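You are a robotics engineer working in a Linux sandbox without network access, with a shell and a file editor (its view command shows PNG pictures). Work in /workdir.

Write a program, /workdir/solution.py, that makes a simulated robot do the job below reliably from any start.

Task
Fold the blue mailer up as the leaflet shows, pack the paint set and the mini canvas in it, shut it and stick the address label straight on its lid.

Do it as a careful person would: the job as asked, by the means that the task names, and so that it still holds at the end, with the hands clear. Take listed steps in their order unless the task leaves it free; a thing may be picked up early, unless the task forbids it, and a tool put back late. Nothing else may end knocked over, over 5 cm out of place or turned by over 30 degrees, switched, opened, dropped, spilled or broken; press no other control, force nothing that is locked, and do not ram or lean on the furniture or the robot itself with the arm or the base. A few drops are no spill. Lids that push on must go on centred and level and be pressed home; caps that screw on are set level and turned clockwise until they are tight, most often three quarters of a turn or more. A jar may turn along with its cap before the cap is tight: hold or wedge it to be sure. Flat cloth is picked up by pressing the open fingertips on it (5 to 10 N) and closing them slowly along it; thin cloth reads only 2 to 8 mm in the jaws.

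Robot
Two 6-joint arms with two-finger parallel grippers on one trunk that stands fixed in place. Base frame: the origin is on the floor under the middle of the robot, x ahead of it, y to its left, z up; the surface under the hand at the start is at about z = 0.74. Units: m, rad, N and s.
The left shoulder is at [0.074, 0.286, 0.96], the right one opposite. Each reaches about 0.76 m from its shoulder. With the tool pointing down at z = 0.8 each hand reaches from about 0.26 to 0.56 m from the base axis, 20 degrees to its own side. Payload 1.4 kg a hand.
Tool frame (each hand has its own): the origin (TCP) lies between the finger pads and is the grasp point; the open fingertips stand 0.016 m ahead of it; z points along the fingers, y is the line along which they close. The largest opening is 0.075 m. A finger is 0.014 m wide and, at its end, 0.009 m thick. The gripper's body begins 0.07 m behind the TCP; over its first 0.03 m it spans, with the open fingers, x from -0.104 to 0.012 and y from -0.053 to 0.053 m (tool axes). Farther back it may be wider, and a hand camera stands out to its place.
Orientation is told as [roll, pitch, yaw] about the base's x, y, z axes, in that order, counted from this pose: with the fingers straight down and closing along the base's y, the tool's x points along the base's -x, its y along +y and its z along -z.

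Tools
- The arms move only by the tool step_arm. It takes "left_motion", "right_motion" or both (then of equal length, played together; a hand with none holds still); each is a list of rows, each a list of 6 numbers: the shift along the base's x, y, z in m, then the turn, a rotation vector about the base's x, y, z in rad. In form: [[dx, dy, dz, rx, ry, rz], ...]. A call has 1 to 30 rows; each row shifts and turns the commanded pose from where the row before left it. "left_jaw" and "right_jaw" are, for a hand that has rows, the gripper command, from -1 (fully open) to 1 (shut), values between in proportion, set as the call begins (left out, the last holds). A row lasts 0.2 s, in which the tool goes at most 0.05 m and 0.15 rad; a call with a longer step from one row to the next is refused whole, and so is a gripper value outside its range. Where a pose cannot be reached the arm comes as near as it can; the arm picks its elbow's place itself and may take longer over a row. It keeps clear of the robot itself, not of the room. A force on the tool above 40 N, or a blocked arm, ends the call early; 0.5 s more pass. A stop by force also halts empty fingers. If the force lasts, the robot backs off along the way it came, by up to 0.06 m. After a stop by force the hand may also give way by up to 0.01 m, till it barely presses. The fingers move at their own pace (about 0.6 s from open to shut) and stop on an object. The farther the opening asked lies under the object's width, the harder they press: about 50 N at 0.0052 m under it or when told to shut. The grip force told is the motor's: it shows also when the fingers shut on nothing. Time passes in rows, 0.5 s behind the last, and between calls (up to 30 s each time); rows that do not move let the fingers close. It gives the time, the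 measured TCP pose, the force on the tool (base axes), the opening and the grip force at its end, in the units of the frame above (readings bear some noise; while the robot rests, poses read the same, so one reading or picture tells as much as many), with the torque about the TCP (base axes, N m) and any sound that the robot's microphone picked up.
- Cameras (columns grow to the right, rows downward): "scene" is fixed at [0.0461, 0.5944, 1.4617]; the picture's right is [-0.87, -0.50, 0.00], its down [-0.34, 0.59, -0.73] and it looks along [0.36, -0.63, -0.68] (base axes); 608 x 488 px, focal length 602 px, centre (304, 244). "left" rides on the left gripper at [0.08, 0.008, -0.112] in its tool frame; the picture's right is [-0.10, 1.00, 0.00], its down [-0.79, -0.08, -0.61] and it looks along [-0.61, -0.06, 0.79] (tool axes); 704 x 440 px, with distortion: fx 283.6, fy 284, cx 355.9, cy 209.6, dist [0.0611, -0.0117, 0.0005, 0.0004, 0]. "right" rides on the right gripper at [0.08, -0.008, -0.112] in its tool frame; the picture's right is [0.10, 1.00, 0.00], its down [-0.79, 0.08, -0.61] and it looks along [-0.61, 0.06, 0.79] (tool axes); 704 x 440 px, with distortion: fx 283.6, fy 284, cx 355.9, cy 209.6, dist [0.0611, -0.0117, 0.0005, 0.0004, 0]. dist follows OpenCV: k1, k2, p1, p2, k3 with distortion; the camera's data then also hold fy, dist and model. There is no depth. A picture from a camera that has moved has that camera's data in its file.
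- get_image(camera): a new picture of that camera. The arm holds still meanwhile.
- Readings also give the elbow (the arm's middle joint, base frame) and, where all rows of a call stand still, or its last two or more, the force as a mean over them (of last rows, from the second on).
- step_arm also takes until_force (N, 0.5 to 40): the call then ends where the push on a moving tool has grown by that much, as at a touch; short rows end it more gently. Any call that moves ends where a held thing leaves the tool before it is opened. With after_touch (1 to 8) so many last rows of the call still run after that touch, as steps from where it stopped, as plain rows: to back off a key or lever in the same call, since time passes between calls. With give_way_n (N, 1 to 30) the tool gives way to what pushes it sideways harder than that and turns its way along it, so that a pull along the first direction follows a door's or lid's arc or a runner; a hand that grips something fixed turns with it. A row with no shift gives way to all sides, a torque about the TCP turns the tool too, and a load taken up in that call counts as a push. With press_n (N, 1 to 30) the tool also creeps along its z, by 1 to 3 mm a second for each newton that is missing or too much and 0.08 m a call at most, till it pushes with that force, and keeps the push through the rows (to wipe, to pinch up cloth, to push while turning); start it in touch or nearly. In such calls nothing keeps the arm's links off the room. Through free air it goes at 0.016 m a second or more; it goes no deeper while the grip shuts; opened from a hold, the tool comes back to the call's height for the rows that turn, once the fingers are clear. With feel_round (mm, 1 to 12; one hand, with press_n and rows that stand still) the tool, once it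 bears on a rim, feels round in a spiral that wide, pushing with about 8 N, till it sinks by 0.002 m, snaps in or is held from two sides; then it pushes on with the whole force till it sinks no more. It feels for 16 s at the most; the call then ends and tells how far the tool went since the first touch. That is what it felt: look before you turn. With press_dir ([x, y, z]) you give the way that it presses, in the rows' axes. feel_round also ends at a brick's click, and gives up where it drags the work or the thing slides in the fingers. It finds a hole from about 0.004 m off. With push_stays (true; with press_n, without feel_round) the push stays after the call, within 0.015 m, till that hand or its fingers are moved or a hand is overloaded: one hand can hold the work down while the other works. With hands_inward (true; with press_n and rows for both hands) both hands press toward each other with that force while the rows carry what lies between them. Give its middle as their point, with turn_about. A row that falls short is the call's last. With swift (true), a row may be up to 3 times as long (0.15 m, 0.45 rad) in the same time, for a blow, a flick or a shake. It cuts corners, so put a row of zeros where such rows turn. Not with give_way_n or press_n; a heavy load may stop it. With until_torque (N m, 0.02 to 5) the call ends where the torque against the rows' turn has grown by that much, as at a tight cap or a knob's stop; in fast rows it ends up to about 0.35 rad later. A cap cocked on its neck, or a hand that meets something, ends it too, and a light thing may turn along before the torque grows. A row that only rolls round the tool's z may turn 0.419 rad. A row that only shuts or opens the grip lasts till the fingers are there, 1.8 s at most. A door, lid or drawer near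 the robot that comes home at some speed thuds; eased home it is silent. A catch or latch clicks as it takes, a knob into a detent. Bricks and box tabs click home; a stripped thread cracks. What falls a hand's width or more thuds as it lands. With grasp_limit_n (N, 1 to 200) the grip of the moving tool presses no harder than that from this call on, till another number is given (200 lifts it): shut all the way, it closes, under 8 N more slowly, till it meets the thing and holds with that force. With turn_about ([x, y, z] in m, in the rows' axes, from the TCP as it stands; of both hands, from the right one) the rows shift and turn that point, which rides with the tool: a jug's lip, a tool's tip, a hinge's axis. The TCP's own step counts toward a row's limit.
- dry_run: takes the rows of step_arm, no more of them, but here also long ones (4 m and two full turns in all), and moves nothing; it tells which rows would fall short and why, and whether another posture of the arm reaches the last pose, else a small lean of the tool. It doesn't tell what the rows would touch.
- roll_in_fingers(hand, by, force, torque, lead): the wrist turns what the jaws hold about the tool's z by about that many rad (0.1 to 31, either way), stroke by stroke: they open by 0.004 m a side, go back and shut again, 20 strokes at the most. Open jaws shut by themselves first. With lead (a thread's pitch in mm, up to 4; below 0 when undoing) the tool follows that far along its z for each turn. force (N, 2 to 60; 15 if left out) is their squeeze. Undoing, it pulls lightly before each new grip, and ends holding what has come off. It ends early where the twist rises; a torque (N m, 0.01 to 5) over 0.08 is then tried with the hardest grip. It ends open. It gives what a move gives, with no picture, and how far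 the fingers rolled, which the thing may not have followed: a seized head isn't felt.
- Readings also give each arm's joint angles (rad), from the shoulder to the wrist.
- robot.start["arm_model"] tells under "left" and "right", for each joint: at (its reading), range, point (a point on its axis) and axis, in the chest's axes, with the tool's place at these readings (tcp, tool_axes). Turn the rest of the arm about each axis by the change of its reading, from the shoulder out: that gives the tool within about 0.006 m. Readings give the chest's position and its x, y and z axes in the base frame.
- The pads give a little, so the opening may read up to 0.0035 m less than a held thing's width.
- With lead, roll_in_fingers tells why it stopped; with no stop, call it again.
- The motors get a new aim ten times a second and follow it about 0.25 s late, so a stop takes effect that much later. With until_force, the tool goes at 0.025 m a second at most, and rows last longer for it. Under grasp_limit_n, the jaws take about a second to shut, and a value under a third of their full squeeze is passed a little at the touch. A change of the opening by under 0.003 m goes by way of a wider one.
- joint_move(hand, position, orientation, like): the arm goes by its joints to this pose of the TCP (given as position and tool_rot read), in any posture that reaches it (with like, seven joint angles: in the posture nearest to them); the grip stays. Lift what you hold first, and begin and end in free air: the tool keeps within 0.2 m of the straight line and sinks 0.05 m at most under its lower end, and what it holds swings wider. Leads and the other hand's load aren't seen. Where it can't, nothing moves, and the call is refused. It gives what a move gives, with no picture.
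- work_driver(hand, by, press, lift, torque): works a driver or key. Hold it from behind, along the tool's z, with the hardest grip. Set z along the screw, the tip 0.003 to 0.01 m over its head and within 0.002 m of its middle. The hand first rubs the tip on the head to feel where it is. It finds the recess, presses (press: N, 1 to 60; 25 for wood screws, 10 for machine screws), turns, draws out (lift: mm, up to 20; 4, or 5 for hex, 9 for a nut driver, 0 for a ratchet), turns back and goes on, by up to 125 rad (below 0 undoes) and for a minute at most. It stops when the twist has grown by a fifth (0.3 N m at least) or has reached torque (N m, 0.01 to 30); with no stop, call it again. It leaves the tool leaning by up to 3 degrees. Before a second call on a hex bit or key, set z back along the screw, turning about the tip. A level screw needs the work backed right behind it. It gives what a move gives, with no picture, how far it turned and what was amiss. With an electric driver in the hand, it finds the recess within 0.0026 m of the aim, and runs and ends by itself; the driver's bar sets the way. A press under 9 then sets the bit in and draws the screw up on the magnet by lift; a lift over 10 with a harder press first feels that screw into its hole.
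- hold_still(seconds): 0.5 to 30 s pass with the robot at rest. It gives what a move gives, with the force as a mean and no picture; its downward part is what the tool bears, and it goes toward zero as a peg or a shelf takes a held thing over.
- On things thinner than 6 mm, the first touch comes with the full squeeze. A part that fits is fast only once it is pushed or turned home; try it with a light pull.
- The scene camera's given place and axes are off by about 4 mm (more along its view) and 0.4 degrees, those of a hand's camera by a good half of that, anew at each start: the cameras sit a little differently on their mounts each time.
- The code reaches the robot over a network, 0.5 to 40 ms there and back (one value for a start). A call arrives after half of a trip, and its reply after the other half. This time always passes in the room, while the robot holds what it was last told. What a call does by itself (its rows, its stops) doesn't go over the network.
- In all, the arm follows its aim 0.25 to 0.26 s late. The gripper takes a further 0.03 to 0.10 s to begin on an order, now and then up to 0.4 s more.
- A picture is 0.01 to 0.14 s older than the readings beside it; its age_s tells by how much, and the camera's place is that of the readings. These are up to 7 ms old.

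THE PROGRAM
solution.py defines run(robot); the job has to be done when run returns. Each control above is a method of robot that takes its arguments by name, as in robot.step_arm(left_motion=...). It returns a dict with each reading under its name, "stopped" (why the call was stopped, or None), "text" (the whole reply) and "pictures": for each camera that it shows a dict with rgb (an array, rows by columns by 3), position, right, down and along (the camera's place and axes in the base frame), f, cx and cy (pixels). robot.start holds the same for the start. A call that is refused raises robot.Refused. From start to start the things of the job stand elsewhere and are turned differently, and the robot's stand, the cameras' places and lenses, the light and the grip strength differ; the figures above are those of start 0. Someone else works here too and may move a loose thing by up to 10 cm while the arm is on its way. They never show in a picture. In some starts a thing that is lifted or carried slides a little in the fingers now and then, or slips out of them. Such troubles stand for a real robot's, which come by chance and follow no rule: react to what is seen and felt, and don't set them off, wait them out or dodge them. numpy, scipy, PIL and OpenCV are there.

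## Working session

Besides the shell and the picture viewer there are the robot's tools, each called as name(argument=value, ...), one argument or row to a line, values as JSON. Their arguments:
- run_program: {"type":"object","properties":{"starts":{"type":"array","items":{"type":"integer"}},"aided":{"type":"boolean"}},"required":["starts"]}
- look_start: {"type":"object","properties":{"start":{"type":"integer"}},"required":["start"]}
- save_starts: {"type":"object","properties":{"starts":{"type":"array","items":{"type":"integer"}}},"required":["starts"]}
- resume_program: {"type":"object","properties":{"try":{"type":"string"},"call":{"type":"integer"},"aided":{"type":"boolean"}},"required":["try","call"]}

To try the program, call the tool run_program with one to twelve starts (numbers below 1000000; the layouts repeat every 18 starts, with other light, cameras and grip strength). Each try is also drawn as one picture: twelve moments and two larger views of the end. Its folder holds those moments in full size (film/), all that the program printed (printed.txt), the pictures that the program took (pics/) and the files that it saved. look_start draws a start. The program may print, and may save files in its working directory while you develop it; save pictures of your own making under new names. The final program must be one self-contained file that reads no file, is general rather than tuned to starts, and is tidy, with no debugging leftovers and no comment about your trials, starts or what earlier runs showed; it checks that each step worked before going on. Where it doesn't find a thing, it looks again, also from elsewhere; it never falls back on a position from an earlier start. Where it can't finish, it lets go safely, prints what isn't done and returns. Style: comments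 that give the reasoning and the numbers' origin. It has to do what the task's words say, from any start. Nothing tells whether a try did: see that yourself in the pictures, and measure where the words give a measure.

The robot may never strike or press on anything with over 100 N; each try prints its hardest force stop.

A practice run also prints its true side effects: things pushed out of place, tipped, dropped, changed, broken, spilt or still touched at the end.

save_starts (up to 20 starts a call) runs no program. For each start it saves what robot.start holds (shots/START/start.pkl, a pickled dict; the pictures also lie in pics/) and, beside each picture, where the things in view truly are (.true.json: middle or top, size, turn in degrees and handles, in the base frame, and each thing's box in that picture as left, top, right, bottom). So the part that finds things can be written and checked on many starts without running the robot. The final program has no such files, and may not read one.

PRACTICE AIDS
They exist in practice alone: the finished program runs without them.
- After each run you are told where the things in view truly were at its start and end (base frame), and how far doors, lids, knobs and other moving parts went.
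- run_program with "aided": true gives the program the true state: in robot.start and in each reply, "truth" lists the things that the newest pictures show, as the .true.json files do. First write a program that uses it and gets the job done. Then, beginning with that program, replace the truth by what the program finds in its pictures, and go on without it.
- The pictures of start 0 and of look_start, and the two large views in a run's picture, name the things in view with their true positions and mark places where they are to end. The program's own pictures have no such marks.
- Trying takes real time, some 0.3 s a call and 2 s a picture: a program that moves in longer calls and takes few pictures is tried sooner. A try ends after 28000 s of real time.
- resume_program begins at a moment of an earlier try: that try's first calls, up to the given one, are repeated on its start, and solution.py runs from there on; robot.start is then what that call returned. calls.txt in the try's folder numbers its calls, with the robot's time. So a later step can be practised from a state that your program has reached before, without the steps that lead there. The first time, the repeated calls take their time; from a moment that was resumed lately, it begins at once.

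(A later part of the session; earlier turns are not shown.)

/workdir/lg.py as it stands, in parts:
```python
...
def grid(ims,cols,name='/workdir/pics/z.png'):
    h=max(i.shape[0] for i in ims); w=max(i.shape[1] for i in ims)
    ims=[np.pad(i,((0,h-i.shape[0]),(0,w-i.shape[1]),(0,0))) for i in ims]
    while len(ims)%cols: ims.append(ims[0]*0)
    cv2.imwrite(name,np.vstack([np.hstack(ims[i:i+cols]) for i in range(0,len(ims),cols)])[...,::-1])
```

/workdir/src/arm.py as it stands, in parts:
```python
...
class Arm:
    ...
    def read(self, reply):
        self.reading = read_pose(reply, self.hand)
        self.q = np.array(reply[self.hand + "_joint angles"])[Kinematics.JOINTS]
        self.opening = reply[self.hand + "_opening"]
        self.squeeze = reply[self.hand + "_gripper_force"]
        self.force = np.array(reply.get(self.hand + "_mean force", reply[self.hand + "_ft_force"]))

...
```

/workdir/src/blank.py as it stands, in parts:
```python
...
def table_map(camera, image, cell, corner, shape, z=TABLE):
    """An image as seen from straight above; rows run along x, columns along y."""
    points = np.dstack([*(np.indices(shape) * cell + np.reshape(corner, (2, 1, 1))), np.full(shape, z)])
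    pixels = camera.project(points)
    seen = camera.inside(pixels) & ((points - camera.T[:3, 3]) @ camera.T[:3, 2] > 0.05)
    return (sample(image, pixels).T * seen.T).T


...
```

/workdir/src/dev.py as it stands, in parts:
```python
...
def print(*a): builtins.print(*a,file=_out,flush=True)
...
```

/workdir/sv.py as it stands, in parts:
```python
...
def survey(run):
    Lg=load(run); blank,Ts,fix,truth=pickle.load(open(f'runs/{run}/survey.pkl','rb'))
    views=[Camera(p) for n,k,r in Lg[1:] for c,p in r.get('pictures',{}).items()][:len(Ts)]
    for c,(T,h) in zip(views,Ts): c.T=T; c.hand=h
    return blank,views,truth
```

```bash
cd /workdir; cat src/fold.py
```

```text
def straddle(crease, inner, lean, width, flip):
    """The hand with its jaws across a crease: the inner pad's tip at (outward, up), leaning inward by lean degrees."""
    R = rot(-math.radians(lean) * EY)
    return crease @ tool(np.array([inner[0], 0, inner[1]]) + R[:, 0] * width / 2, -R[:, 2], flip * R[:, 0])


def standing(crease, at, lean, width, flip, above=0.0):
    """The same with the inner finger standing on the card; as it leans it rolls onto its tip's far corner."""
    turn, thick = math.radians(lean), 0.0076
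    inner = (at - thick * (1 - math.cos(turn)), CARD / 2 + above + thick * max(0, math.sin(turn)))
    return straddle(crease, inner, lean, width, flip)


SLANTS = [(0, 0)] + list(itertools.product(range(0, 360, 30), (12, 24, 35)))


def floor_holds(m, states, spots, slants=SLANTS, facings=range(0, 360, 45)):
    """Ways to hold the mailer down with shut fingertips, clear of the panels in all these states."""
    keys = list(itertools.product(spots, slants, facings))
    return clear_holds(m, states, keys, [m.touching(*spot, m.leaning(*slant, facing), 1) for spot, slant, facing in keys], 0.1)


def wall_holds(m, states, side, places, slants, facings=range(0, 360, 45)):
    """The same on top of a locked side wall."""
    keys = list(itertools.product(places, slants, facings))
    return clear_holds(m, states, keys, [standing_on(m.at("floor", side * 85, v, HEIGHT), m.leaning(*slant, facing))
                                         for v, slant, facing in keys], 0.04)


def standing_on(point, axes):
    """The tool pose with the lowest part of the shut fingertips on a point."""
    corners = (FINGER_EDGES[:4] - TIP * EZ) @ axes.T
    weights = np.exp(-corners[:, 2] / 0.001)
    return with_tip(point - np.r_[weights @ corners[:, :2] / weights.sum(), corners[:, 2].min()], axes)


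def locked(m, side):
    return m.slope(("inner", side)) > 250


def clear_holds(m, states, keys, poses, approach):
    poses = np.array(poses)
    above = poses @ pose([0, 0, -approach])
    gap = np.min([state.gap(placed(poses, upper(SHUT_HAND, 0.012))) for state in states]
                 + [m.gap(placed(poses @ pose([0, 0, -d]), SHUT_HAND)) for d in np.linspace(0.3, 1, 3) * approach], 0)
    return [Way([A, T], SHUT_HAND, key[1][1] * 1e-4 + max(0, 0.009 - g), key=key, presses=True)
            for A, T, key, g in zip(above, poses, keys, gap) if g > 0.005]


class Crease(Step):
    """Folds a flap of the flat blank with one hand.

    One finger holds the card down at the crease, the other takes the flap's cut edge by friction, and the hand
    rocks. Each stroke leaves the flap steeper, until the edge slides up the pad and the jaws shut on the flap.
    """
    hold = 8
    ROCK = 42   # less gains too little a stroke against the card's spring-back

    def __init__(self, flap, length, places, goal=None, enough=57):
        self.flap, self.length, self.places, self.goal, self.enough = flap, length / 1000, places, goal, enough
        self.name = f"crease the {flap if isinstance(flap, str) else flap[0]} flap"
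        self.end = ("inner", flap[1]) if flap[0] == "top" else flap

    def done(self, m, tries):
        return m.slope(self.end) > (0.565 * (min(self.goal, 140) - 13) if self.goal and tries < 2 else self.enough)

    def states(self, m):
        return [m, m.folded({self.flap: 90})]

    def ways(self, m):
        ways = []
        for along, flip in itertools.product(self.places, (1, -1)):
            C = m.crease(self.flap, along)
            poses = [standing(C, -0.01, 0, 0.075, flip, 0.075), standing(C, -0.004, 0, 0.075, flip),
                     standing(C, -0.004, self.ROCK, 0.075, flip), standing(C, -0.004, self.ROCK, 0, flip),
                     standing(C, -0.004, 0, 0, flip)]
            if self.goal:
                poses.append(standing(C, -0.048, 30, 0.04, flip))
            balls = [placed(T, upper(OPEN_HAND if k < 3 else SHUT_HAND, 0.03)) for k, T in enumerate(poses)]
            if m.gap(np.vstack(balls), [self.flap, self.end]) > 0.006:
                ways.append(Way(poses, OPEN_HAND, along=along, flip=flip))
        self.support = [1000 * apply(m.crease(self.flap, along), [out, 0, 0])[:2]
                        for along in self.places for out in (-0.015, 0.02)]
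        return ways

    def run(self, bench, arm, way, *_):
        rig = bench.rig

        def aim(lean, width, force=0, above=0.0, at=-0.004):
            C = Mailer(bench.mailer.T).crease(self.flap, way.along)
            T = standing(C, at, lean, width, way.flip, above)
            return arm.loaded(T, -force * EZ, apply(C, [at - 0.004, 0, CARD / 2]) if lean >= 0 else None)

        def rock(width, force):
            rig.move({arm: [aim(lean, width - 0.00012 * lean * (width > 0.01), force)
                            for lean in np.linspace(0, self.ROCK, 6)]}, speed=0.06)

        def come_back():
            rig.play({arm: [aim(self.ROCK, (arm.opening + 0.075) / 2, 10)] + [aim(self.ROCK, 0.075, 5)] * 2},
                     {arm: 0.075})
            rig.move({arm: [aim(self.ROCK, 0.075, 0, 0.004), aim(self.ROCK / 2, 0.075, 0, 0.006),
                            aim(0, 0.075, 0, 0.008)]}, speed=0.1)

        bench.travel(arm, bench.mailer.T @ way.poses[0], 0.075)
        for _ in range(7):
            rest = bench.mailer.slope(self.end)
            width = self.length * math.cos(math.radians(rest)) + 0.004
            wide = min(0.075, width + 0.012)
            # On the flat card the outer finger must reach down to the table, 3 mm under the inner one.
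            lean, at = -3.5 if rest < 10 else 0, -0.004 - (wide - width) / 2
            rig.move({arm: aim(lean, wide, 0, 0.008, at)}, speed=0.15, jaws={arm: wide})
            rig.move({arm: [aim(lean, wide, 0, -0.002, at), aim(lean, wide, 14, 0, at)]}, speed=0.08)
            for _ in range(8):
                ask, before = min(width, arm.opening) - 0.012, arm.opening
                rig.play({arm: [aim(lean, (width + ask) / 2 if rest > 25 else width, 16)] * 2}, {arm: ask},
                         grasp_limit_n=11 if rest < 25 else 16)
                width = min(width + 0.004, arm.opening)
                if width < 0.7 * self.length or (arm.opening > before - 0.003 and arm.squeeze > 7):
                    break
            if width < 0.7 * self.length:
                for width in np.linspace(width, 0, 4)[1:]:
                    rig.play({arm: [aim(0, max(width, CARD), 10, at=-0.004 if width else -0.002)] * 2}, {arm: width},
                             grasp_limit_n=25)
                rock(CARD, 14)
                rig.move({arm: [aim(20, CARD, 10), aim(0, CARD, 2)]}, speed=0.1)
                rig.play({arm: [aim(0, 0.075, 0, above, -0.0375) for above in (0.002, 0.008, 0.008)]}, {arm: 0.075})
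            else:
                rock(width, 20)
                come_back()
            bench.look(arm)
            if bench.mailer.slope(self.end) > self.enough:
                break
        else:
            raise Trouble("a flap doesn't stay up")
        if self.goal:
            self.fold_over(bench, arm, way)
        rig.move({arm: shifted(arm.aim, 0.075 * EZ)}, speed=0.15)
        bench.look(arm)

    def fold_over(self, bench, arm, way):
        """The inner finger holds the card down farther in, and the outer one pushes the flap over toward it."""
        rig, C = bench.rig, bench.mailer.crease(self.flap, way.along)
        rest = math.radians(bench.mailer.angles[self.flap])
        at = -min(0.048, 0.07 - self.length * math.cos(rest))
        hinge = np.array([at - 0.0076, CARD / 2])

        def aim(angle):
            """The outer fingertip on the flap, 0.035 m from the crease."""
            turn = math.radians(angle)
            tip = 0.035 * np.array([math.cos(turn), math.sin(turn)]) + CARD / 2 * np.array([math.sin(turn), -math.cos(turn)])
            chord = tip - hinge
            lean = math.atan2(chord[1], chord[0])
            width = np.linalg.norm(chord) - 0.0076
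            T = standing(C, at, math.degrees(lean), width, way.flip)
            return arm.loaded(T, -14 * EZ, apply(C, [hinge[0], 0, hinge[1]])), width

        rig.move({arm: [standing(C, at, 0, 0.075, way.flip, 0.008), standing(C, at, 0, 0.075, way.flip, -0.002),
                        arm.loaded(standing(C, at, 0, 0.075, way.flip), -12 * EZ)]}, speed=0.08, jaws={arm: 0.075})
        for angle in np.arange(self.goal, 80, -12)[::-1]:
            T, width = aim(angle)
            rig.move({arm: T}, speed=0.08, jaws={arm: width}, grasp_limit_n=40)
        debug_look(bench, arm, 'over')
        rig.wait(self.hold)
        debug_look(bench, arm, 'held')
        for angle in (self.goal - 20, 120, 100):
            T, width = aim(angle)
            rig.move({arm: T}, speed=0.1, jaws={arm: width})
        rig.move({arm: standing(C, at, 5, 0.075, way.flip, 0.005)}, speed=0.1, jaws={arm: 0.075})


class BackWall(Step):
    """Lifts the lid by its flap, takes hold of the lid itself and pushes the back wall over with it."""
    name = "fold the back wall"
    support = [(0, 0), (0, 49), (0, -30)]
    LIFT = [(0, 90), (20, 68), (40, 46), (60, 24), (80, 0)]                # back wall, tuck flap
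    PUSH = np.array([(80, 0), (92, -20), (105, -40), (120, -68), (138, -98), (160, -115)])   # back wall, lid
    GOAL = 138   # beyond this the ears' roots meet the side flaps

    def done(self, m, tries):
        return m.angles["back"] > 62

    def pushed(self, m, angle):
        return m.folded({"back": angle, "lid": np.interp(angle, *self.PUSH.T), "tuck": 0})

    def states(self, m):
        return [m.folded({"back": b, "lid": 0, "tuck": t}) for b, t in self.LIFT] + [
            self.pushed(m, 110), self.pushed(m, self.GOAL), m.folded({"back": 76, "lid": -48, "tuck": 15})]

    def holds(self, m):
        # Only a slot is left between the two walls, so the fingers stand with their thin way across it.
        slants = [(math.degrees(math.atan2(v, u)), math.hypot(u, v)) for u in (-20, -10, 0, 10, 20) for v in (-15, -21)]
        return floor_holds(m, self.states(m), [("floor", u, v) for u in (-45, -25, 0, 25, 45) for v in (-8, -14, -20)], slants,
                           (0, 180))

    def ways(self, m):
        ways = []
        for u, flip, tilt in itertools.product((-25, 25), (1, -1), (0, -20, 20)):
            first = m.grasping("tuck", u, 210, flip, tilt)
            lift = [m.folded({"back": b, "lid": 0, "tuck": t}).grasping("tuck", u, 210, flip, tilt) for b, t in self.LIFT]
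            push = [self.on_lid(m, b, u, 182, flip, tilt, bias) for b, bias in ((80, 22), (110, 0), (self.GOAL, 0))]
            last = self.released(m, u, 182, flip, tilt)
            poses = [shifted(first, -0.06 * first[:3, 2]), first] + lift[::2] + push + [shifted(last, -0.085 * last[:3, 2])]
            if self.pushed(m, 110).gap(placed(push[1], AJAR_HAND), ["lid", "tuck"]) > 0.004:
                ways.append(Way(poses, AJAR_HAND, abs(tilt) * 1e-4, u=u, flip=flip, tilt=tilt))
        return ways

    def released(self, m, u, v, flip, tilt):
        return m.folded({"back": 88, "lid": -50}).grasping("lid", u, v, flip, tilt)

    def on_lid(self, m, angle, u, v, flip, tilt, bias=0):
        """The grasp on the lid; bias turns the hand so that it bends the lid backward."""
        m = self.pushed(m, angle)
        return turn_about(m.at("lid", 0, v + 10), m.way("lid", -1, 0, 0), math.radians(bias)) @ m.grasping(
            "lid", u, v, flip, tilt)

    def run(self, bench, arm, way, holder, hold):
        rig, m = bench.rig, bench.mailer
        how = (way.flip, way.tilt)
        bench.press(holder, hold, 16)
        bench.travel(arm, m.T @ way.poses[0], 0.03)
        rig.move({arm: m.T @ way.poses[1]}, speed=0.1)
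        rig.grip({arm: 0}, grasp_limit_n=200)
        rig.move({arm: [m.folded({"back": b, "lid": 0, "tuck": t}).grasping("tuck", way.u, 210, *how)
                        for b, t in self.LIFT]}, speed=0.1)
        rig.grip({arm: 0.008})
        rig.move({arm: self.on_lid(m, 80, way.u, 182, *how)}, speed=0.06)
        rig.grip({arm: 0})
        wall = 0.0592

        def tips():
            return apply(inv(m.crease("back")), tip_of(arm.now()))[[0, 2]]

        depth = np.linalg.norm(tips()) - wall + 0.001
        v = 108.2 + 1000 * depth

        def wall_angle():
            bend = math.acos(np.clip((tips() @ tips() - wall ** 2 - depth ** 2) / (2 * wall * depth), -1, 1))
            return math.degrees(math.atan2(*tips()[::-1]) + math.atan2(depth * math.sin(bend), wall + depth * math.cos(bend)))

        def aim(angle, bias=0):
            """With the load that the two creases put on the hand."""
            now = self.pushed(m, angle)
            bend = -now.angles["lid"]
            twist = crease_moment(0.157, bend)
            push = (crease_moment(0.17, angle) + twist) / wall * now.way("back", 0, 0, 1)
            return arm.loaded(self.on_lid(m, angle, way.u, v, *how, bias), 0.7 * push, now.at("lid", way.u, 108.2),
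                              0.7 * twist * now.way("lid", -1, 0, 0))

        # Wall and lid are in line and could give either way: pull them taut and bend the lid back first.
        taut = -0.004 * self.on_lid(m, 80, way.u, v, *how)[:3, 2]
        rig.move({arm: [shifted(self.on_lid(m, 80, way.u, v, *how, bias), taut) for bias in (0, 22)]}, speed=0.08)
        angle = 122
        rig.move({arm: [aim(92, 18), aim(105, 10), aim(angle, 3)]}, speed=0.06)
        for _ in range(6):
            if wall_angle() > self.GOAL - 1.5:
                break
            angle = min(angle + 0.8 * (self.GOAL - wall_angle()), 150)
            rig.move({arm: [aim(angle)] * 2}, speed=0.06)
        rig.wait(8)
        rig.move({arm: [self.on_lid(m, angle, way.u, v, *how) for angle in (130, 110)]
                  + [self.released(m, way.u, v, *how)]}, speed=0.08)
        rig.grip({arm: 0.02})
        rig.move({arm: shifted(arm.aim, -0.085 * arm.aim[:3, 2])}, speed=0.15)
        bench.let_go(holder)
        bench.look(arm)


def side_holds(m, states, side):
    """Holds at the far end from the side that is being worked on."""
    slants = [(0, 0)] + [(90 + side * (90 + turn), lean) for turn in (-50, 0, 50) for lean in (14, 26)]
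    if m.angles["outer", -side] < 8:
        return floor_holds(m, states, [(("outer", -side), -side * 118, 0)], slants)
    if locked(m, -side):
        return wall_holds(m, states, -side, (-15, 15), slants)
    return floor_holds(m, states, [("floor", -side * 45, -5)], slants)


class Ear(Step):
    """Pushes an ear round its upright crease with the shut fingers."""
    # Low down and half way out: pushed higher up, the ear would bend its wall open again.
    OUT, UP, GOAL = 29, 9, 140

    def __init__(self, wall, side):
        self.ear, self.side, self.name = (wall + " ear", side), side, f"turn a {wall} ear in"
        self.spot = (side * (85 + self.OUT), (49 + self.UP) * (1 if wall == "back" else -1))

    def done(self, m, tries):
        return m.angles[self.ear] > 60

    def pushing(self, m, angle, axes):
        return m.folded({self.ear: angle}).touching(self.ear, *self.spot, axes, level=True)

    def holds(self, m):
        return side_holds(m, [m], self.side)

    def ways(self, m):
        ways, start = [], m.angles[self.ear] - 16
        last = m.folded({self.ear: self.GOAL})
        for slant, facing in itertools.product(SLANTS, range(0, 360, 30)):
            axes = m.leaning(*slant, facing)
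            # At the end of the stroke it must be the fingertips that touch, not the fingers higher up.
            if np.linalg.norm(tip_of(self.pushing(m, self.GOAL, axes)) - last.at(self.ear, *self.spot)) < 0.011:
                poses = [self.pushing(m, angle, axes) for angle in (start, 25, 62, 100, self.GOAL)]
                poses = np.array([poses[0] @ pose([0, 0, -0.08])] + poses + [poses[2] @ pose([0, 0, -0.08])])
                gap = min(m.gap(placed(poses, upper(SHUT_HAND, 0.004)), [self.ear]).min(),
                          m.gap(placed(poses[0] @ pose([0, 0, 0.04]), SHUT_HAND)) + 0.003)
                # The flaps round about are springy, so the hand may graze them.
                if gap > -0.003:
                    ways.append(Way(poses, SHUT_HAND, 0.7 * max(0, 0.006 - gap), slant=slant, facing=facing))
        return sorted(ways, key=lambda way: way.cost + 1e-4 * way.slant[1])[:24]

    def run(self, bench, arm, way, holder, hold):
        rig, m = bench.rig, bench.mailer
        axes = m.leaning(*way.slant, way.facing)
        bench.press(holder, hold, 16)
        bench.travel(arm, m.T @ way.poses[0], 0)
        rig.move({arm: m.T @ way.poses[1]}, speed=0.08)
        rig.move({arm: [self.pushing(m, angle, axes) for angle in np.linspace(m.angles[self.ear], self.GOAL, 8)]},
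                 speed=0.07)
        rig.wait(4)
        rig.move({arm: [self.pushing(m, angle, axes) for angle in (120, 100, 80, 62)]}, speed=0.08)
        rig.move({arm: m.T @ way.poses[-1]}, speed=0.15)
        bench.let_go(holder)
        bench.look(arm)


def with_side(m, side, outer, slope):
    """The mailer with an outer wall at one angle and the inner wall at another slope."""
    # The two creases beside the narrow strip on top share the bend.
    top = (slope - outer) / 2
    return m.folded({("outer", side): outer, ("top", side): top, ("inner", side): slope - outer - top})


class OuterWall(Step):
    """Lifts an outer wall off the table by its inner wall, so that a finger gets under it."""
    name = "raise a side wall"
    LIFT = [(0, 80), (20, 88), (40, 98), (60, 110), (82, 122)]   # outer wall, slope of the inner wall

    def __init__(self, side):
        self.side = side

    def done(self, m, tries):
        return m.angles["outer", self.side] > 25

    def states(self, m):
        return [m, with_side(m, self.side, *self.LIFT[-1])]

    def holds(self, m):
        return side_holds(m, self.states(m), self.side)

    def ways(self, m):
        ways, inner = [], ("inner", self.side)
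        for v, flip, tilt in itertools.product((-15, 15), (1, -1), (0, -20, 20)):
            states = [with_side(m, self.side, *at) for at in [(0, 65)] + self.LIFT + [(40, 90)]]
            poses = [state.grasping(inner, self.side * 188, v, flip, tilt) for state in states]
            poses = np.array([poses[0] @ pose([0, 0, -0.05])] + poses + [poses[-1] @ pose([0, 0, -0.05])])
            own = [(part, self.side) for part in ("outer", "top", "inner")]
            gap = min(m.gap(placed(poses, AJAR_HAND), own).min(), m.gap(placed(poses[:2], OPEN_HAND), own).min())
            if gap > 0.006:
                ways.append(Way(poses, AJAR_HAND, abs(tilt) * 1e-4))
        return ways

    def run(self, bench, arm, way, holder, hold):
        rig, poses = bench.rig, list(bench.mailer.T @ way.poses)
        bench.press(holder, hold, 16)
        bench.travel(arm, poses[0], 0.075)
        rig.move({arm: poses[1]}, speed=0.1)
        rig.play({arm: [arm.aim] * 8}, {arm: 0}, grasp_limit_n=40)
        rig.move({arm: poses[2:-2]}, speed=0.08)
        rig.move({arm: poses[-2]}, speed=0.1)
        rig.grip({arm: 0.03})
        rig.move({arm: poses[-1]}, speed=0.15)
        bench.let_go(holder)
        bench.look(arm)


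class RollOver(Step):
    """One finger tips the inner wall over, the other gets under the outer wall, and the jaws shut on both."""
    name = "roll a side wall over"
    REACH = 40   # mm down the inner wall that its finger pushes
    # Outer wall, slope of the inner wall, the wrist's lean outward.
    CLOSE = [(54, 152, 45), (80, 165, 40), (90, 185, 28), (90, 205, 22), (90, 225, 15), (90, 245, 8), (90, 270, 0)]

    def __init__(self, side):
        self.side = side

    def done(self, m, tries):
        return locked(m, self.side)

    def states(self, m):
        return [m, with_side(m, self.side, 90, 180)]

    def holds(self, m):
        return side_holds(m, self.states(m), self.side)

    def jaws(self, m, v, flip, tilt, outer, slope, lean, width=None):
        """The hand's pose and opening with one finger on the inner wall and the other at the outer wall."""
        s = self.side
        m = with_side(m, s, outer, slope)
        R = m.crease(("outer", s))[:3, :3] @ rot(math.radians(lean) * EY)
        out, up, face = R[:, 0], R[:, 2], m.way(("inner", s), 0, 0, -1)
        tip = m.at(("inner", s), s * (154.1 + self.REACH), v, 0) + 0.0076 * max(0, out @ face) * face
        if width is None:
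            wall = np.array([m.at(("outer", s), s * u, v, 0) - tip for u in np.linspace(100, 148.8, 25)])
            width = (wall @ out)[wall @ up >= min(0, (wall @ up).max())].max()
        return tool(tip + out * width / 2, -rot(math.radians(tilt) * out) @ up, flip * out), width

    def stroke(self, m, *how):
        outer, slope = m.angles["outer", self.side], m.slope(("inner", self.side))
        width = self.jaws(m, *how, outer + 8, 135, 45)[1] + 0.005
        keys = [(outer, min(slope, 135) - 22, 45, width), (outer + 8, 135, 45, width)]
        return [self.jaws(m, *how, *key) for key in keys + [key for key in self.CLOSE if key[0] > outer + 8]]

    def ways(self, m):
        ways = []
        own = [(part, self.side) for part in ("outer", "top", "inner", "front ear", "back ear")]
        for how in itertools.product((-18, 0, 18), (1, -1), (0, -15, 15)):
            stroke = self.stroke(m, *how)
            poses = [T for T, _ in stroke]
            gap = min(m.gap(placed(T, hand_shape(width)), own) for T, width in stroke)
            if gap > 0.003:
                poses = [poses[0] @ pose([0, 0, -0.03])] + poses + [poses[-1] @ pose([0, 0, -0.06])]
                ways.append(Way(poses, hand_shape(0.045), max(0, 0.008 - gap) + 1e-4 * abs(how[2]), how=how))
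        return ways

    def run(self, bench, arm, way, holder, hold):
        rig, m = bench.rig, bench.mailer
        stroke = self.stroke(m, *way.how)
        bench.press(holder, hold, 16)
        bench.travel(arm, m.T @ way.poses[0], stroke[0][1])
        for T, width in stroke[:-1]:
            rig.move({arm: T}, speed=0.08, jaws={arm: width}, grasp_limit_n=25)
        self.lock(bench, arm, stroke[-1][0])
        rig.grip({arm: 0.03})
        rig.move({arm: m.T @ way.poses[-1]}, speed=0.1)
        bench.let_go(holder)
        bench.look(arm)
```

```bash
cd /workdir; cat x.py src/dev.py e44.py e42.py e46.py sv.py build.py t7.py; cat draw.py lg.py
```

```text
def short(n):
    w=n[12:].split(); s={'left':-1,'right':1}.get(w[0])
    k=' '.join(w[1:] if s else w); k={'front wall':'front','back wall':'back','tuck flap':'tuck','lid wing':'wing','outer wall':'outer','wall top':'top','inner wall':'inner'}.get(k,k)
    return (k,s) if s else k
def debug(*a): print(*[round(v,3) if isinstance(v,float) else v for v in a])
def peek(b,arm=None):
    r=b.rig.robot; n0=r.n
    for c in ([arm.hand] if arm else [])+['scene']:
        b.rig.look(c)
        if arm and r.truth['blue mailer']['n']==r.n: break
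    for v in r.truth.values():
        if v['n']>n0: v['n']=r.n
    return r.truth['blue mailer']
def sounds(b):
    r=b.rig.robot; k=getattr(r,'heard',0) if 'heard' in r.__dict__ else 0; r.heard=len(r.log)
    return ' '.join(l for _,_,x in r.log[k:] for l in x.get('text','').splitlines() if 'sound' in l.lower() or 'click' in l.lower())
def debug_look(b,arm,*a):
    m=peek(b,arm); M=b.mailer.T
    debug('  ',*a,(tip_of(inv(M)@arm.now())*1000).round(1),(arm.force@M[:3,:3]).round(0),round(arm.opening*1000,1),round(arm.squeeze),b.rig.robot.angles(),m['centre'][:2],m['yaw'],m['tilt'] or '',b.rig.reply.get('stopped') or '',sounds(b))
def true_look(b,arm=None):
    m=peek(b,arm); r=b.rig.robot; yaw=np.radians(m['yaw']); B=b.mailer.T
    if np.cos(yaw)*B[0,0]+np.sin(yaw)*B[1,0]<0: yaw+=np.pi
    b.mailer=Mailer(b.G@on_table(*m['centre'][:2],yaw),b.mailer.angles|{short(n):t['now'] for n,t in r.truth.items() if 'now' in t and t['n']==r.n})
    debug('   look',r.angles(),m['centre'][:2],m['yaw'],m['tilt'] or '','' if m['n']==r.n else 'OLD',sounds(b))
Bench.look=true_look
def room10():
    c=Room.cells(); h=np.zeros(Room.SHAPE); h=np.where(c[...,0]>0.59,np.minimum(0.3,0.02+(c[...,0]-0.59)*3),h); h[c[...,1]<-0.50]=0.18
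    room=Room(h,c[...,0]>0.19)
    bx=lambda x,y,a,s: (pose([x,y,TABLE+s[2]/2],rot(np.radians(a)*EZ)),np.array(s)/2)
    room.set_things([bx(0.39,0.245,0,(0.145,0.12,0.076)),bx(0.496,-0.4,36,(0.11,0.038,0.018)),bx(0.255,-0.41,147,(0.076,0.051,0.017))]); return room
def look_round(b):
    r=b.rig.robot; n0=r.n
    for a in b.arms:
        b.park(b.other(a))
        for T in (pose([0.27,a.side*0.12,0.97],DOWN),pose([0.27,a.side*0.08,0.96],attitude(a,30,15))):
            b.travel(a,T); b.rig.look(a.hand)
    b.park(); b.rig.look('scene')
    for v in r.truth.values():
        if v['n']>n0: v['n']=r.n
    b.mailer=b.mailer.folded({short(n):t['now'] for n,t in r.truth.items() if 'now' in t and t['n']==r.n})
    print('unseen',set(PANELS)-{short(n) for n,t in r.truth.items() if 'now' in t and t['n']==r.n})
def begin(robot,around=False):
    rig,ex=restore(robot); b=Bench(rig,room10(),Mailer(ex['B'],ex.get('angles'))); b.G=ex['G']
    for a in b.arms: a.read(robot.start)
    b.look()
    if around: look_round(b); print({k:round(v) for k,v in b.mailer.angles.items()})
    return b,rig,rig.left,rig.right
def keep(b,name): mark(b.rig,name,B=b.mailer.T,G=b.G,angles=b.mailer.angles)
def creases():
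    return [Crease('front',59.2,(-30,30),147),Crease('tuck',52.3,(-25,25))]+[Crease(('top',s),64.7,(-22,22)) for s in (1,-1)]+[Crease(('wing',s),51,(163.7,),162) for s in (1,-1)]


import pickle,base64,builtins,traceback
np.set_printoptions(precision=2,suppress=True,linewidth=200)
_out=open('out.txt','w')
def print(*a): builtins.print(*a,file=_out,flush=True)
class Rec:
    """development only: records all replies"""
    def __init__(s, robot):
        s.r=robot; s.start=robot.start; s.Refused=robot.Refused; s.log=[('start',{},robot.start)]; s.n=N0; s.truth={}; s.marks={}; s.last={}
        s.see(robot.start)
    def see(s,r):
        for t in r.get('truth',[]): s.truth[t['name']]=dict(t,n=s.n)
    def __getattr__(s,name):
        f=getattr(s.r,name)
        def g(**k):
            s.n+=1; r=f(**k); s.see(r)
            rr=dict(r,n=s.n)
            if 'pictures' in rr:
                rr['pictures']={c:dict(p,rgb=cv2.imencode('.png',np.asarray(p['rgb']))[1]) for c,p in rr['pictures'].items()}
            s.log.append((name,k,rr)); return r
        return g
    def angles(s):
        return ' '.join(f"{''.join(w[0] for w in n[12:].split())}={t['now']:.0f}" for n,t in sorted(s.truth.items()) if 'now' in t and t['n']==s.n and abs(t['now']-s.last.get(n,0))>1.5 and not s.last.update({n:t['now']}))
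    def save(s): pickle.dump(s.log,open('log.pkl','wb'))
def mark(rig,name,**extra):
    r=rig.robot; d={h:{k:v for k,v in a.__dict__.items() if k!='kin'} for h,a in rig.arms.items()}
    r.marks[name]=dict(n=r.n,arms=d,kin={h:a.kin.__dict__ for h,a in rig.arms.items()},extra=extra)
    r.marks[name]=pickle.loads(pickle.dumps(r.marks[name]))
    pickle.dump(r.marks,open('marks.pkl','wb')); print('== mark',name,r.n)
def restore(robot):
    rig=Rig.__new__(Rig); rig.robot=robot; rig.arms={}; rig.reply=robot.start; rig.clicks=0
    for h in HANDS:
        a=Arm.__new__(Arm); a.__dict__.update(STATE['arms'][h]); a.kin=Kinematics.__new__(Kinematics); k=a.kin; k.__dict__.update(STATE['kin'][h]); rig.arms[h]=a
        k.zero,_,o=k.layout(k.tool); k.sense=np.sign([k.axes[0,2],1,1,1,k.axes[4]@o,k.axes[5]@k.tool[:3,2]])
        a.usual_weight=a.weight(a.kin.posture(pose([0.38,0.1*a.side,0.78],DOWN)))[1]
    rig.left,rig.right=rig.arms['left'],rig.arms['right']
    rig.take(robot.start)
    for a in rig.arms.values():
        if np.linalg.norm(a.reading[:3,3]-a.command[:3,3])>0.004: print('anchor',a.hand,(a.reading[:3,3]-a.command[:3,3])*1000); rig.anchor(a)
    return rig,STATE['extra']
def run(robot):
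    rec=Rec(robot)
    try: main(rec)
    except Exception: print(traceback.format_exc()); builtins.print('EXC')
    finally: rec.save()
def lock(self,b,arm,T):
    rig=b.rig; debug_look(b,arm,'245'); keep(b,'f'); c0=rig.clicks
    for F,up in ((15,0.010),(25,0.010)):
        P=shifted(T,up*EZ)
        rig.move({arm:P},speed=0.05,jaws={arm:0.02},grasp_limit_n=F); debug_look(b,arm,'up')
        rig.play({arm:[P]*8},{arm:0},grasp_limit_n=F); debug_look(b,arm,'sq',F)
        for k in (8,16,24):
            rig.move({arm:[arm.loaded(shifted(P,-0.002*EZ),-k*EZ)]*3},speed=0.02); debug_look(b,arm,'down',k)
        if rig.clicks>c0: break
    rig.move({arm:T},speed=0.05)
RollOver.lock=lock
def main(robot):
    b,rig,L,R=begin(robot,True)
    b.do(creases()); keep(b,'b')
    b.do([BackWall()]); keep(b,'c')
    b.do([Ear(w,s) for w in ('front','back') for s in (1,-1)]); keep(b,'d')
    b.do([OuterWall(1)]); keep(b,'e')
    step,plan=b.arrange([RollOver(1)]); print(plan[0].hand,plan[1].how); step.run(b,*plan)
def presses(m,side,vs):
    full=m.folded({('outer',side):90,('top',side):75,('inner',side):105}); out=[]
    for v,slant,facing in itertools.product(vs,[(0,0)]+list(itertools.product(range(0,360,30),(15,30,45))),range(0,360,30)):
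        T=with_tip(full.at('floor',side*82.5,v,66),full.leaning(*slant,facing)); out.append((T,(v,slant,facing)))
    return full,out
class Roll2(RollOver):
    def ways(s,m): return [w for w in RollOver.ways(s,m) if w.v!=0]
def main(robot):
    b,rig,L,R=begin(robot)

    side=1; self=Roll2(side)
    step,(arm,way,holder,hold)=b.arrange([self]); m=b.mailer; print(arm.hand,way.v,way.flip)
    self.REACH=40
    stroke = self.stroke(m, way.v, way.flip)
    b.press(holder, hold, 16); b.travel(arm, m.T @ way.poses[0], stroke[0][1])
    for T, width in stroke[:-1]:
        rig.move({arm: T}, speed=0.08, jaws={arm: width}, grasp_limit_n=25); debug_look(b,arm,round(width*1000))
    T=stroke[-1][0]; rig.move({arm:T},jaws={arm:0.011}); rig.play({arm:[T]*6}); debug_look(b,arm,'end')
    b.let_go(holder); keep(b,'f')
    full,opts=presses(m,side,(-np.sign(way.v)*25,-np.sign(way.v)*35)); best=(-1,)
    mine=arm.kin.shape(T,hand_shape(0.011))
    for P,key in opts:
        if min(holder.room(P),holder.room(shifted(P,0.04*EZ)))<0.008: continue
        balls=holder.kin.shape(P,SHUT_HAND)
        g=min(gap_between(mine,balls),b.room.gap(balls),0.025)-key[1][1]*1e-4
        if g>best[0]: best=(g,P,key)
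    print(best[0],best[2]); P=best[1]; b.mailer=full
    b.travel(holder,P@pose([0,0,-0.04]),0); rig.move({holder:shifted(P,0.004*EZ)},speed=0.05); debug_look(b,holder,'over')
    for F in (5,10,15,20,25,30):
        rig.move({holder:[holder.loaded(shifted(P,-0.002*EZ),-F*EZ)]*3},speed=0.02); debug_look(b,holder,F)
    rig.wait(8); debug_look(b,holder,'w')
    rig.move({holder:shifted(P,0.01*EZ)},speed=0.05); debug_look(b,holder,'up')
    rig.grip({arm:0.03}); debug_look(b,arm,'open')
    rig.move({holder:P@pose([0,0,-0.06])}); rig.move({arm: m.T @ way.poses[-1]}, speed=0.1); b.look(arm)
def main(robot):
    t=time.process_time(); rig=Rig(robot); blank,views=calibrate(rig)
    m=robot.truth['blue mailer']; print(blank[:2,3],np.degrees(yaw_of(blank)),m['centre'],m['yaw'],time.process_time()-t)
    for a in rig.arms.values(): print(a.hand,(a.fix-a.USUAL)/a.SPREAD)
    pickle.dump((blank,[(c.T,c.arm and c.arm.hand) for c in views],{h:a.fix for h,a in rig.arms.items()},robot.truth),open('survey.pkl','wb'))
    import resource; print('rss',resource.getrusage(0).ru_maxrss//1024)
exec(open('st.py').read())
def survey(run):
    Lg=load(run); blank,Ts,fix,truth=pickle.load(open(f'runs/{run}/survey.pkl','rb'))
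    views=[Camera(p) for n,k,r in Lg[1:] for c,p in r.get('pictures',{}).items()][:len(Ts)]
    for c,(T,h) in zip(views,Ts): c.T=T; c.hand=h
    return blank,views,truth
import sys,pickle,base64
# build.py exp.py [run mark]
mods=[l.strip() for l in open('src/ORDER')]
s=''.join(open(f'src/{m}.py').read() for m in mods)
s+='\nN0=0\nSTATE=None\n'+open('src/dev.py').read()
if len(sys.argv)>2:
    m=pickle.load(open(f'runs/{sys.argv[2]}/marks.pkl','rb'))[sys.argv[3]]
    s+=f"\nSTATE=pickle.loads(base64.b64decode({base64.b64encode(pickle.dumps(m))!r}))\nN0={m['n']}\n"
    print('resume',sys.argv[2],m['n'])
s+=open(sys.argv[1]).read()
compile(s,'solution.py','exec')
open('solution.py','w').write(s)
exec(open('st.py').read())
t=time.time(); b=Bench(rig,room10(),Mailer(on_table(0.345,-0.136,0))); print(time.time()-t)
def slide(arm,way,st): print('  slide',arm.hand,way.name,len(st)); b.mailer=b.mailer.moved(st[-1])
b.slide=slide; b.look=lambda a=None:None; b.park=lambda *a:None
def fake(f): return lambda s,b,*a: setattr(b,'mailer',f(s,b.mailer)) or print('     t',round(time.time()-t))
Crease.run=fake(lambda s,m: m.folded({s.flap:(96 if s.goal>160 else 78) if s.goal else s.enough+7} if s.end==s.flap else {s.flap:37,s.end:37}))
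BackWall.run=fake(lambda s,m: s.states(m)[-1]); Ear.run=fake(lambda s,m: m.folded({s.ear:80}))
OuterWall.run=fake(lambda s,m: with_side(m,s.side,30,95)); RollOver.run=fake(lambda s,m: with_side(m,s.side,90,270).folded({('front ear',s.side):90,('back ear',s.side):90}))
b.do(creases()); b.do([BackWall()])
m=b.mailer.moved(np.eye(4))
for s in [Ear(w,s) for w in ('front','back') for s in (1,-1)]: print(s.ear,len(s.ways(m)),len(s.holds(m)))
b.do([Ear(w,s) for w in ('front','back') for s in (1,-1)])
for side in (1,-1):
    for s in (OuterWall(side),RollOver(side)):
        m=b.mailer.moved(np.eye(4)); print(s.name,len(s.ways(m)),len(s.holds(m))); b.do([s])
def draw(m,hands=(),eye=(0.0,-0.5,0.5),at=(0,0.03,0.03),f=1100,size=(440,500)):
    eye=apply(m.T,eye); at=apply(m.T,at); z=unit(at-eye); x=unit(cross(z,EZ+1e-3*m.T[:3,1])); y=cross(z,x); R=np.c_[x,y,z]
    img=np.full((*size,3),255,np.uint8); items=[]
    pr=lambda P: (((P-eye)@R)[...,:2]/((P-eye)@R)[...,2:]*f+[size[1]/2,size[0]/2])
    for n in PANELS:
        P=apply(m.frame(n),np.pad(PANELS[n][3],((0,0),(0,1)),constant_values=0.0015)); cv2.polylines(img,[(pr(P)*16).astype(np.int32)],True,(0,0,200),1,cv2.LINE_AA,4)
    for B,c in hands:
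        for b in B:
            if b[3]<0.01: cv2.circle(img,tuple((pr(b[:3])*16).astype(int).tolist()),int(16*b[3]*f/((b[:3]-eye)@z)),c,1,cv2.LINE_AA,4)
    return img
import pickle,sys,glob
exec(''.join(open(f'/workdir/src/{m.strip()}.py').read() for m in open('/workdir/src/ORDER')))
np.set_printoptions(precision=2,suppress=True,linewidth=200)
def load(run):
    L=pickle.load(open(f'/workdir/runs/{run}/log.pkl','rb'))
    for n,k,r in L:
        for c,p in r.get('pictures',{}).items():
            if p['rgb'].ndim<3: p['rgb']=cv2.imdecode(p['rgb'],1)
    return L
def grid(ims,cols,name='/workdir/pics/z.png'):
    h=max(i.shape[0] for i in ims); w=max(i.shape[1] for i in ims)
    ims=[np.pad(i,((0,h-i.shape[0]),(0,w-i.shape[1]),(0,0))) for i in ims]
    while len(ims)%cols: ims.append(ims[0]*0)
    cv2.imwrite(name,np.vstack([np.hstack(ims[i:i+cols]) for i in range(0,len(ims),cols)])[...,::-1])
```

```bash
cd /workdir; cat st.py; cat > r1.py <<'E'
exec(open('sv.py').read())
ims=[]
for run in ('073_start2','073_start11','073_start12'):
    blank,views,truth=survey(run)
    print(run,len(views),[(k,v.get('centre') or v.get('top'),v.get('size'),v.get('yaw')) for k,v in truth.items() if 'now' not in v])
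    ims.append(views[0].rgb)
    M=np.array([table_map(c,c.rgb.astype(np.float32),0.002,(0.0,-0.65),(420,620)) for c in views])
    M[(M.sum(-1)==0)]=np.nan
    ims.append(np.nan_to_num(np.nanmedian(M,0)).astype(np.uint8)[::-1,::-1])
grid(ims,2)
E
python3 r1.py 2>&1 | grep -v Warn
```

```text
exec(open('lg.py').read()); exec(open('x.py').read())
start=pickle.load(open('shots/10/start.pkl','rb'))
class FakeRig: pass
rig=FakeRig(); L,R=rig.left,rig.right=Arm(start,'left'),Arm(start,'right'); rig.arms={'left':L,'right':R}
073_start2 34 [('blue mailer', [0.362, -0.122, 0.742], [0.176, 0.098, 0.003], -110.0), ('paint set', [0.399, -0.403, 0.749], [0.11, 0.038, 0.018], 56.0), ('blue mailer inside', [0.365, -0.123, 0.743], [0.132, 0.071], -110.0), ('mini canvas', [0.26, -0.441, 0.748], [0.076, 0.051, 0.017], -75.0), ('address label', [0.471, 0.217, 0.815], [0.054, 0.07, 0.0], -59.0), ('easel cheek', [0.331, -0.6, 0.827], [0.005, 0.088, 0.162], -90.0), ('easel parts holder', [0.33, -0.6, 0.749], [0.12, 0.14, 0.018], -90.0), ('cross bar', [0.33, -0.642, 0.764], [0.124, 0.005, 0.03], 0.0), ('label feeder', [0.512, 0.242, 0.777], [0.12, 0.118, 0.075], -59.0)]
073_start11 35 [('blue mailer', [0.225, -0.173, 0.741], [0.176, 0.098, 0.003], -91.0), ('paint set', [0.339, -0.382, 0.749], [0.11, 0.038, 0.018], -135.0), ('blue mailer inside', [0.229, -0.174, 0.743], [0.132, 0.071], -91.0), ('mini canvas', [0.452, -0.282, 0.75], [0.076, 0.051, 0.017], 59.0), ('address label', [0.352, 0.23, 0.815], [0.054, 0.07, 0.0], -88.0), ('easel cheek', [0.281, -0.6, 0.827], [0.005, 0.088, 0.162], -90.0), ('easel parts holder', [0.28, -0.6, 0.749], [0.12, 0.14, 0.018], -90.0), ('cross bar', [0.28, -0.642, 0.764], [0.124, 0.005, 0.03], 0.0), ('label feeder', [0.4, 0.232, 0.777], [0.12, 0.118, 0.075], -88.0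)]
073_start12 35 [('blue mailer', [0.473, -0.049, 0.742], [0.176, 0.098, 0.003], 106.0), ('paint set', [0.436, -0.34, 0.749], [0.11, 0.038, 0.018], 56.0), ('blue mailer inside', [0.469, -0.05, 0.743], [0.132, 0.071], 106.0), ('mini canvas', [0.66, -0.36, 0.748], [0.076, 0.051, 0.017], -158.0), ('address label', [0.543, 0.231, 0.815], [0.054, 0.07, 0.0], -91.0), ('easel cheek', [0.431, -0.6, 0.827], [0.005, 0.088, 0.162], -90.0), ('easel parts holder', [0.43, -0.6, 0.749], [0.12, 0.14, 0.018], -90.0), ('cross bar', [0.43, -0.642, 0.764], [0.124, 0.005, 0.03], 0.0), ('label feeder', [0.591, 0.23, 0.777], [0.12, 0.118, 0.075], -91.0)]
```

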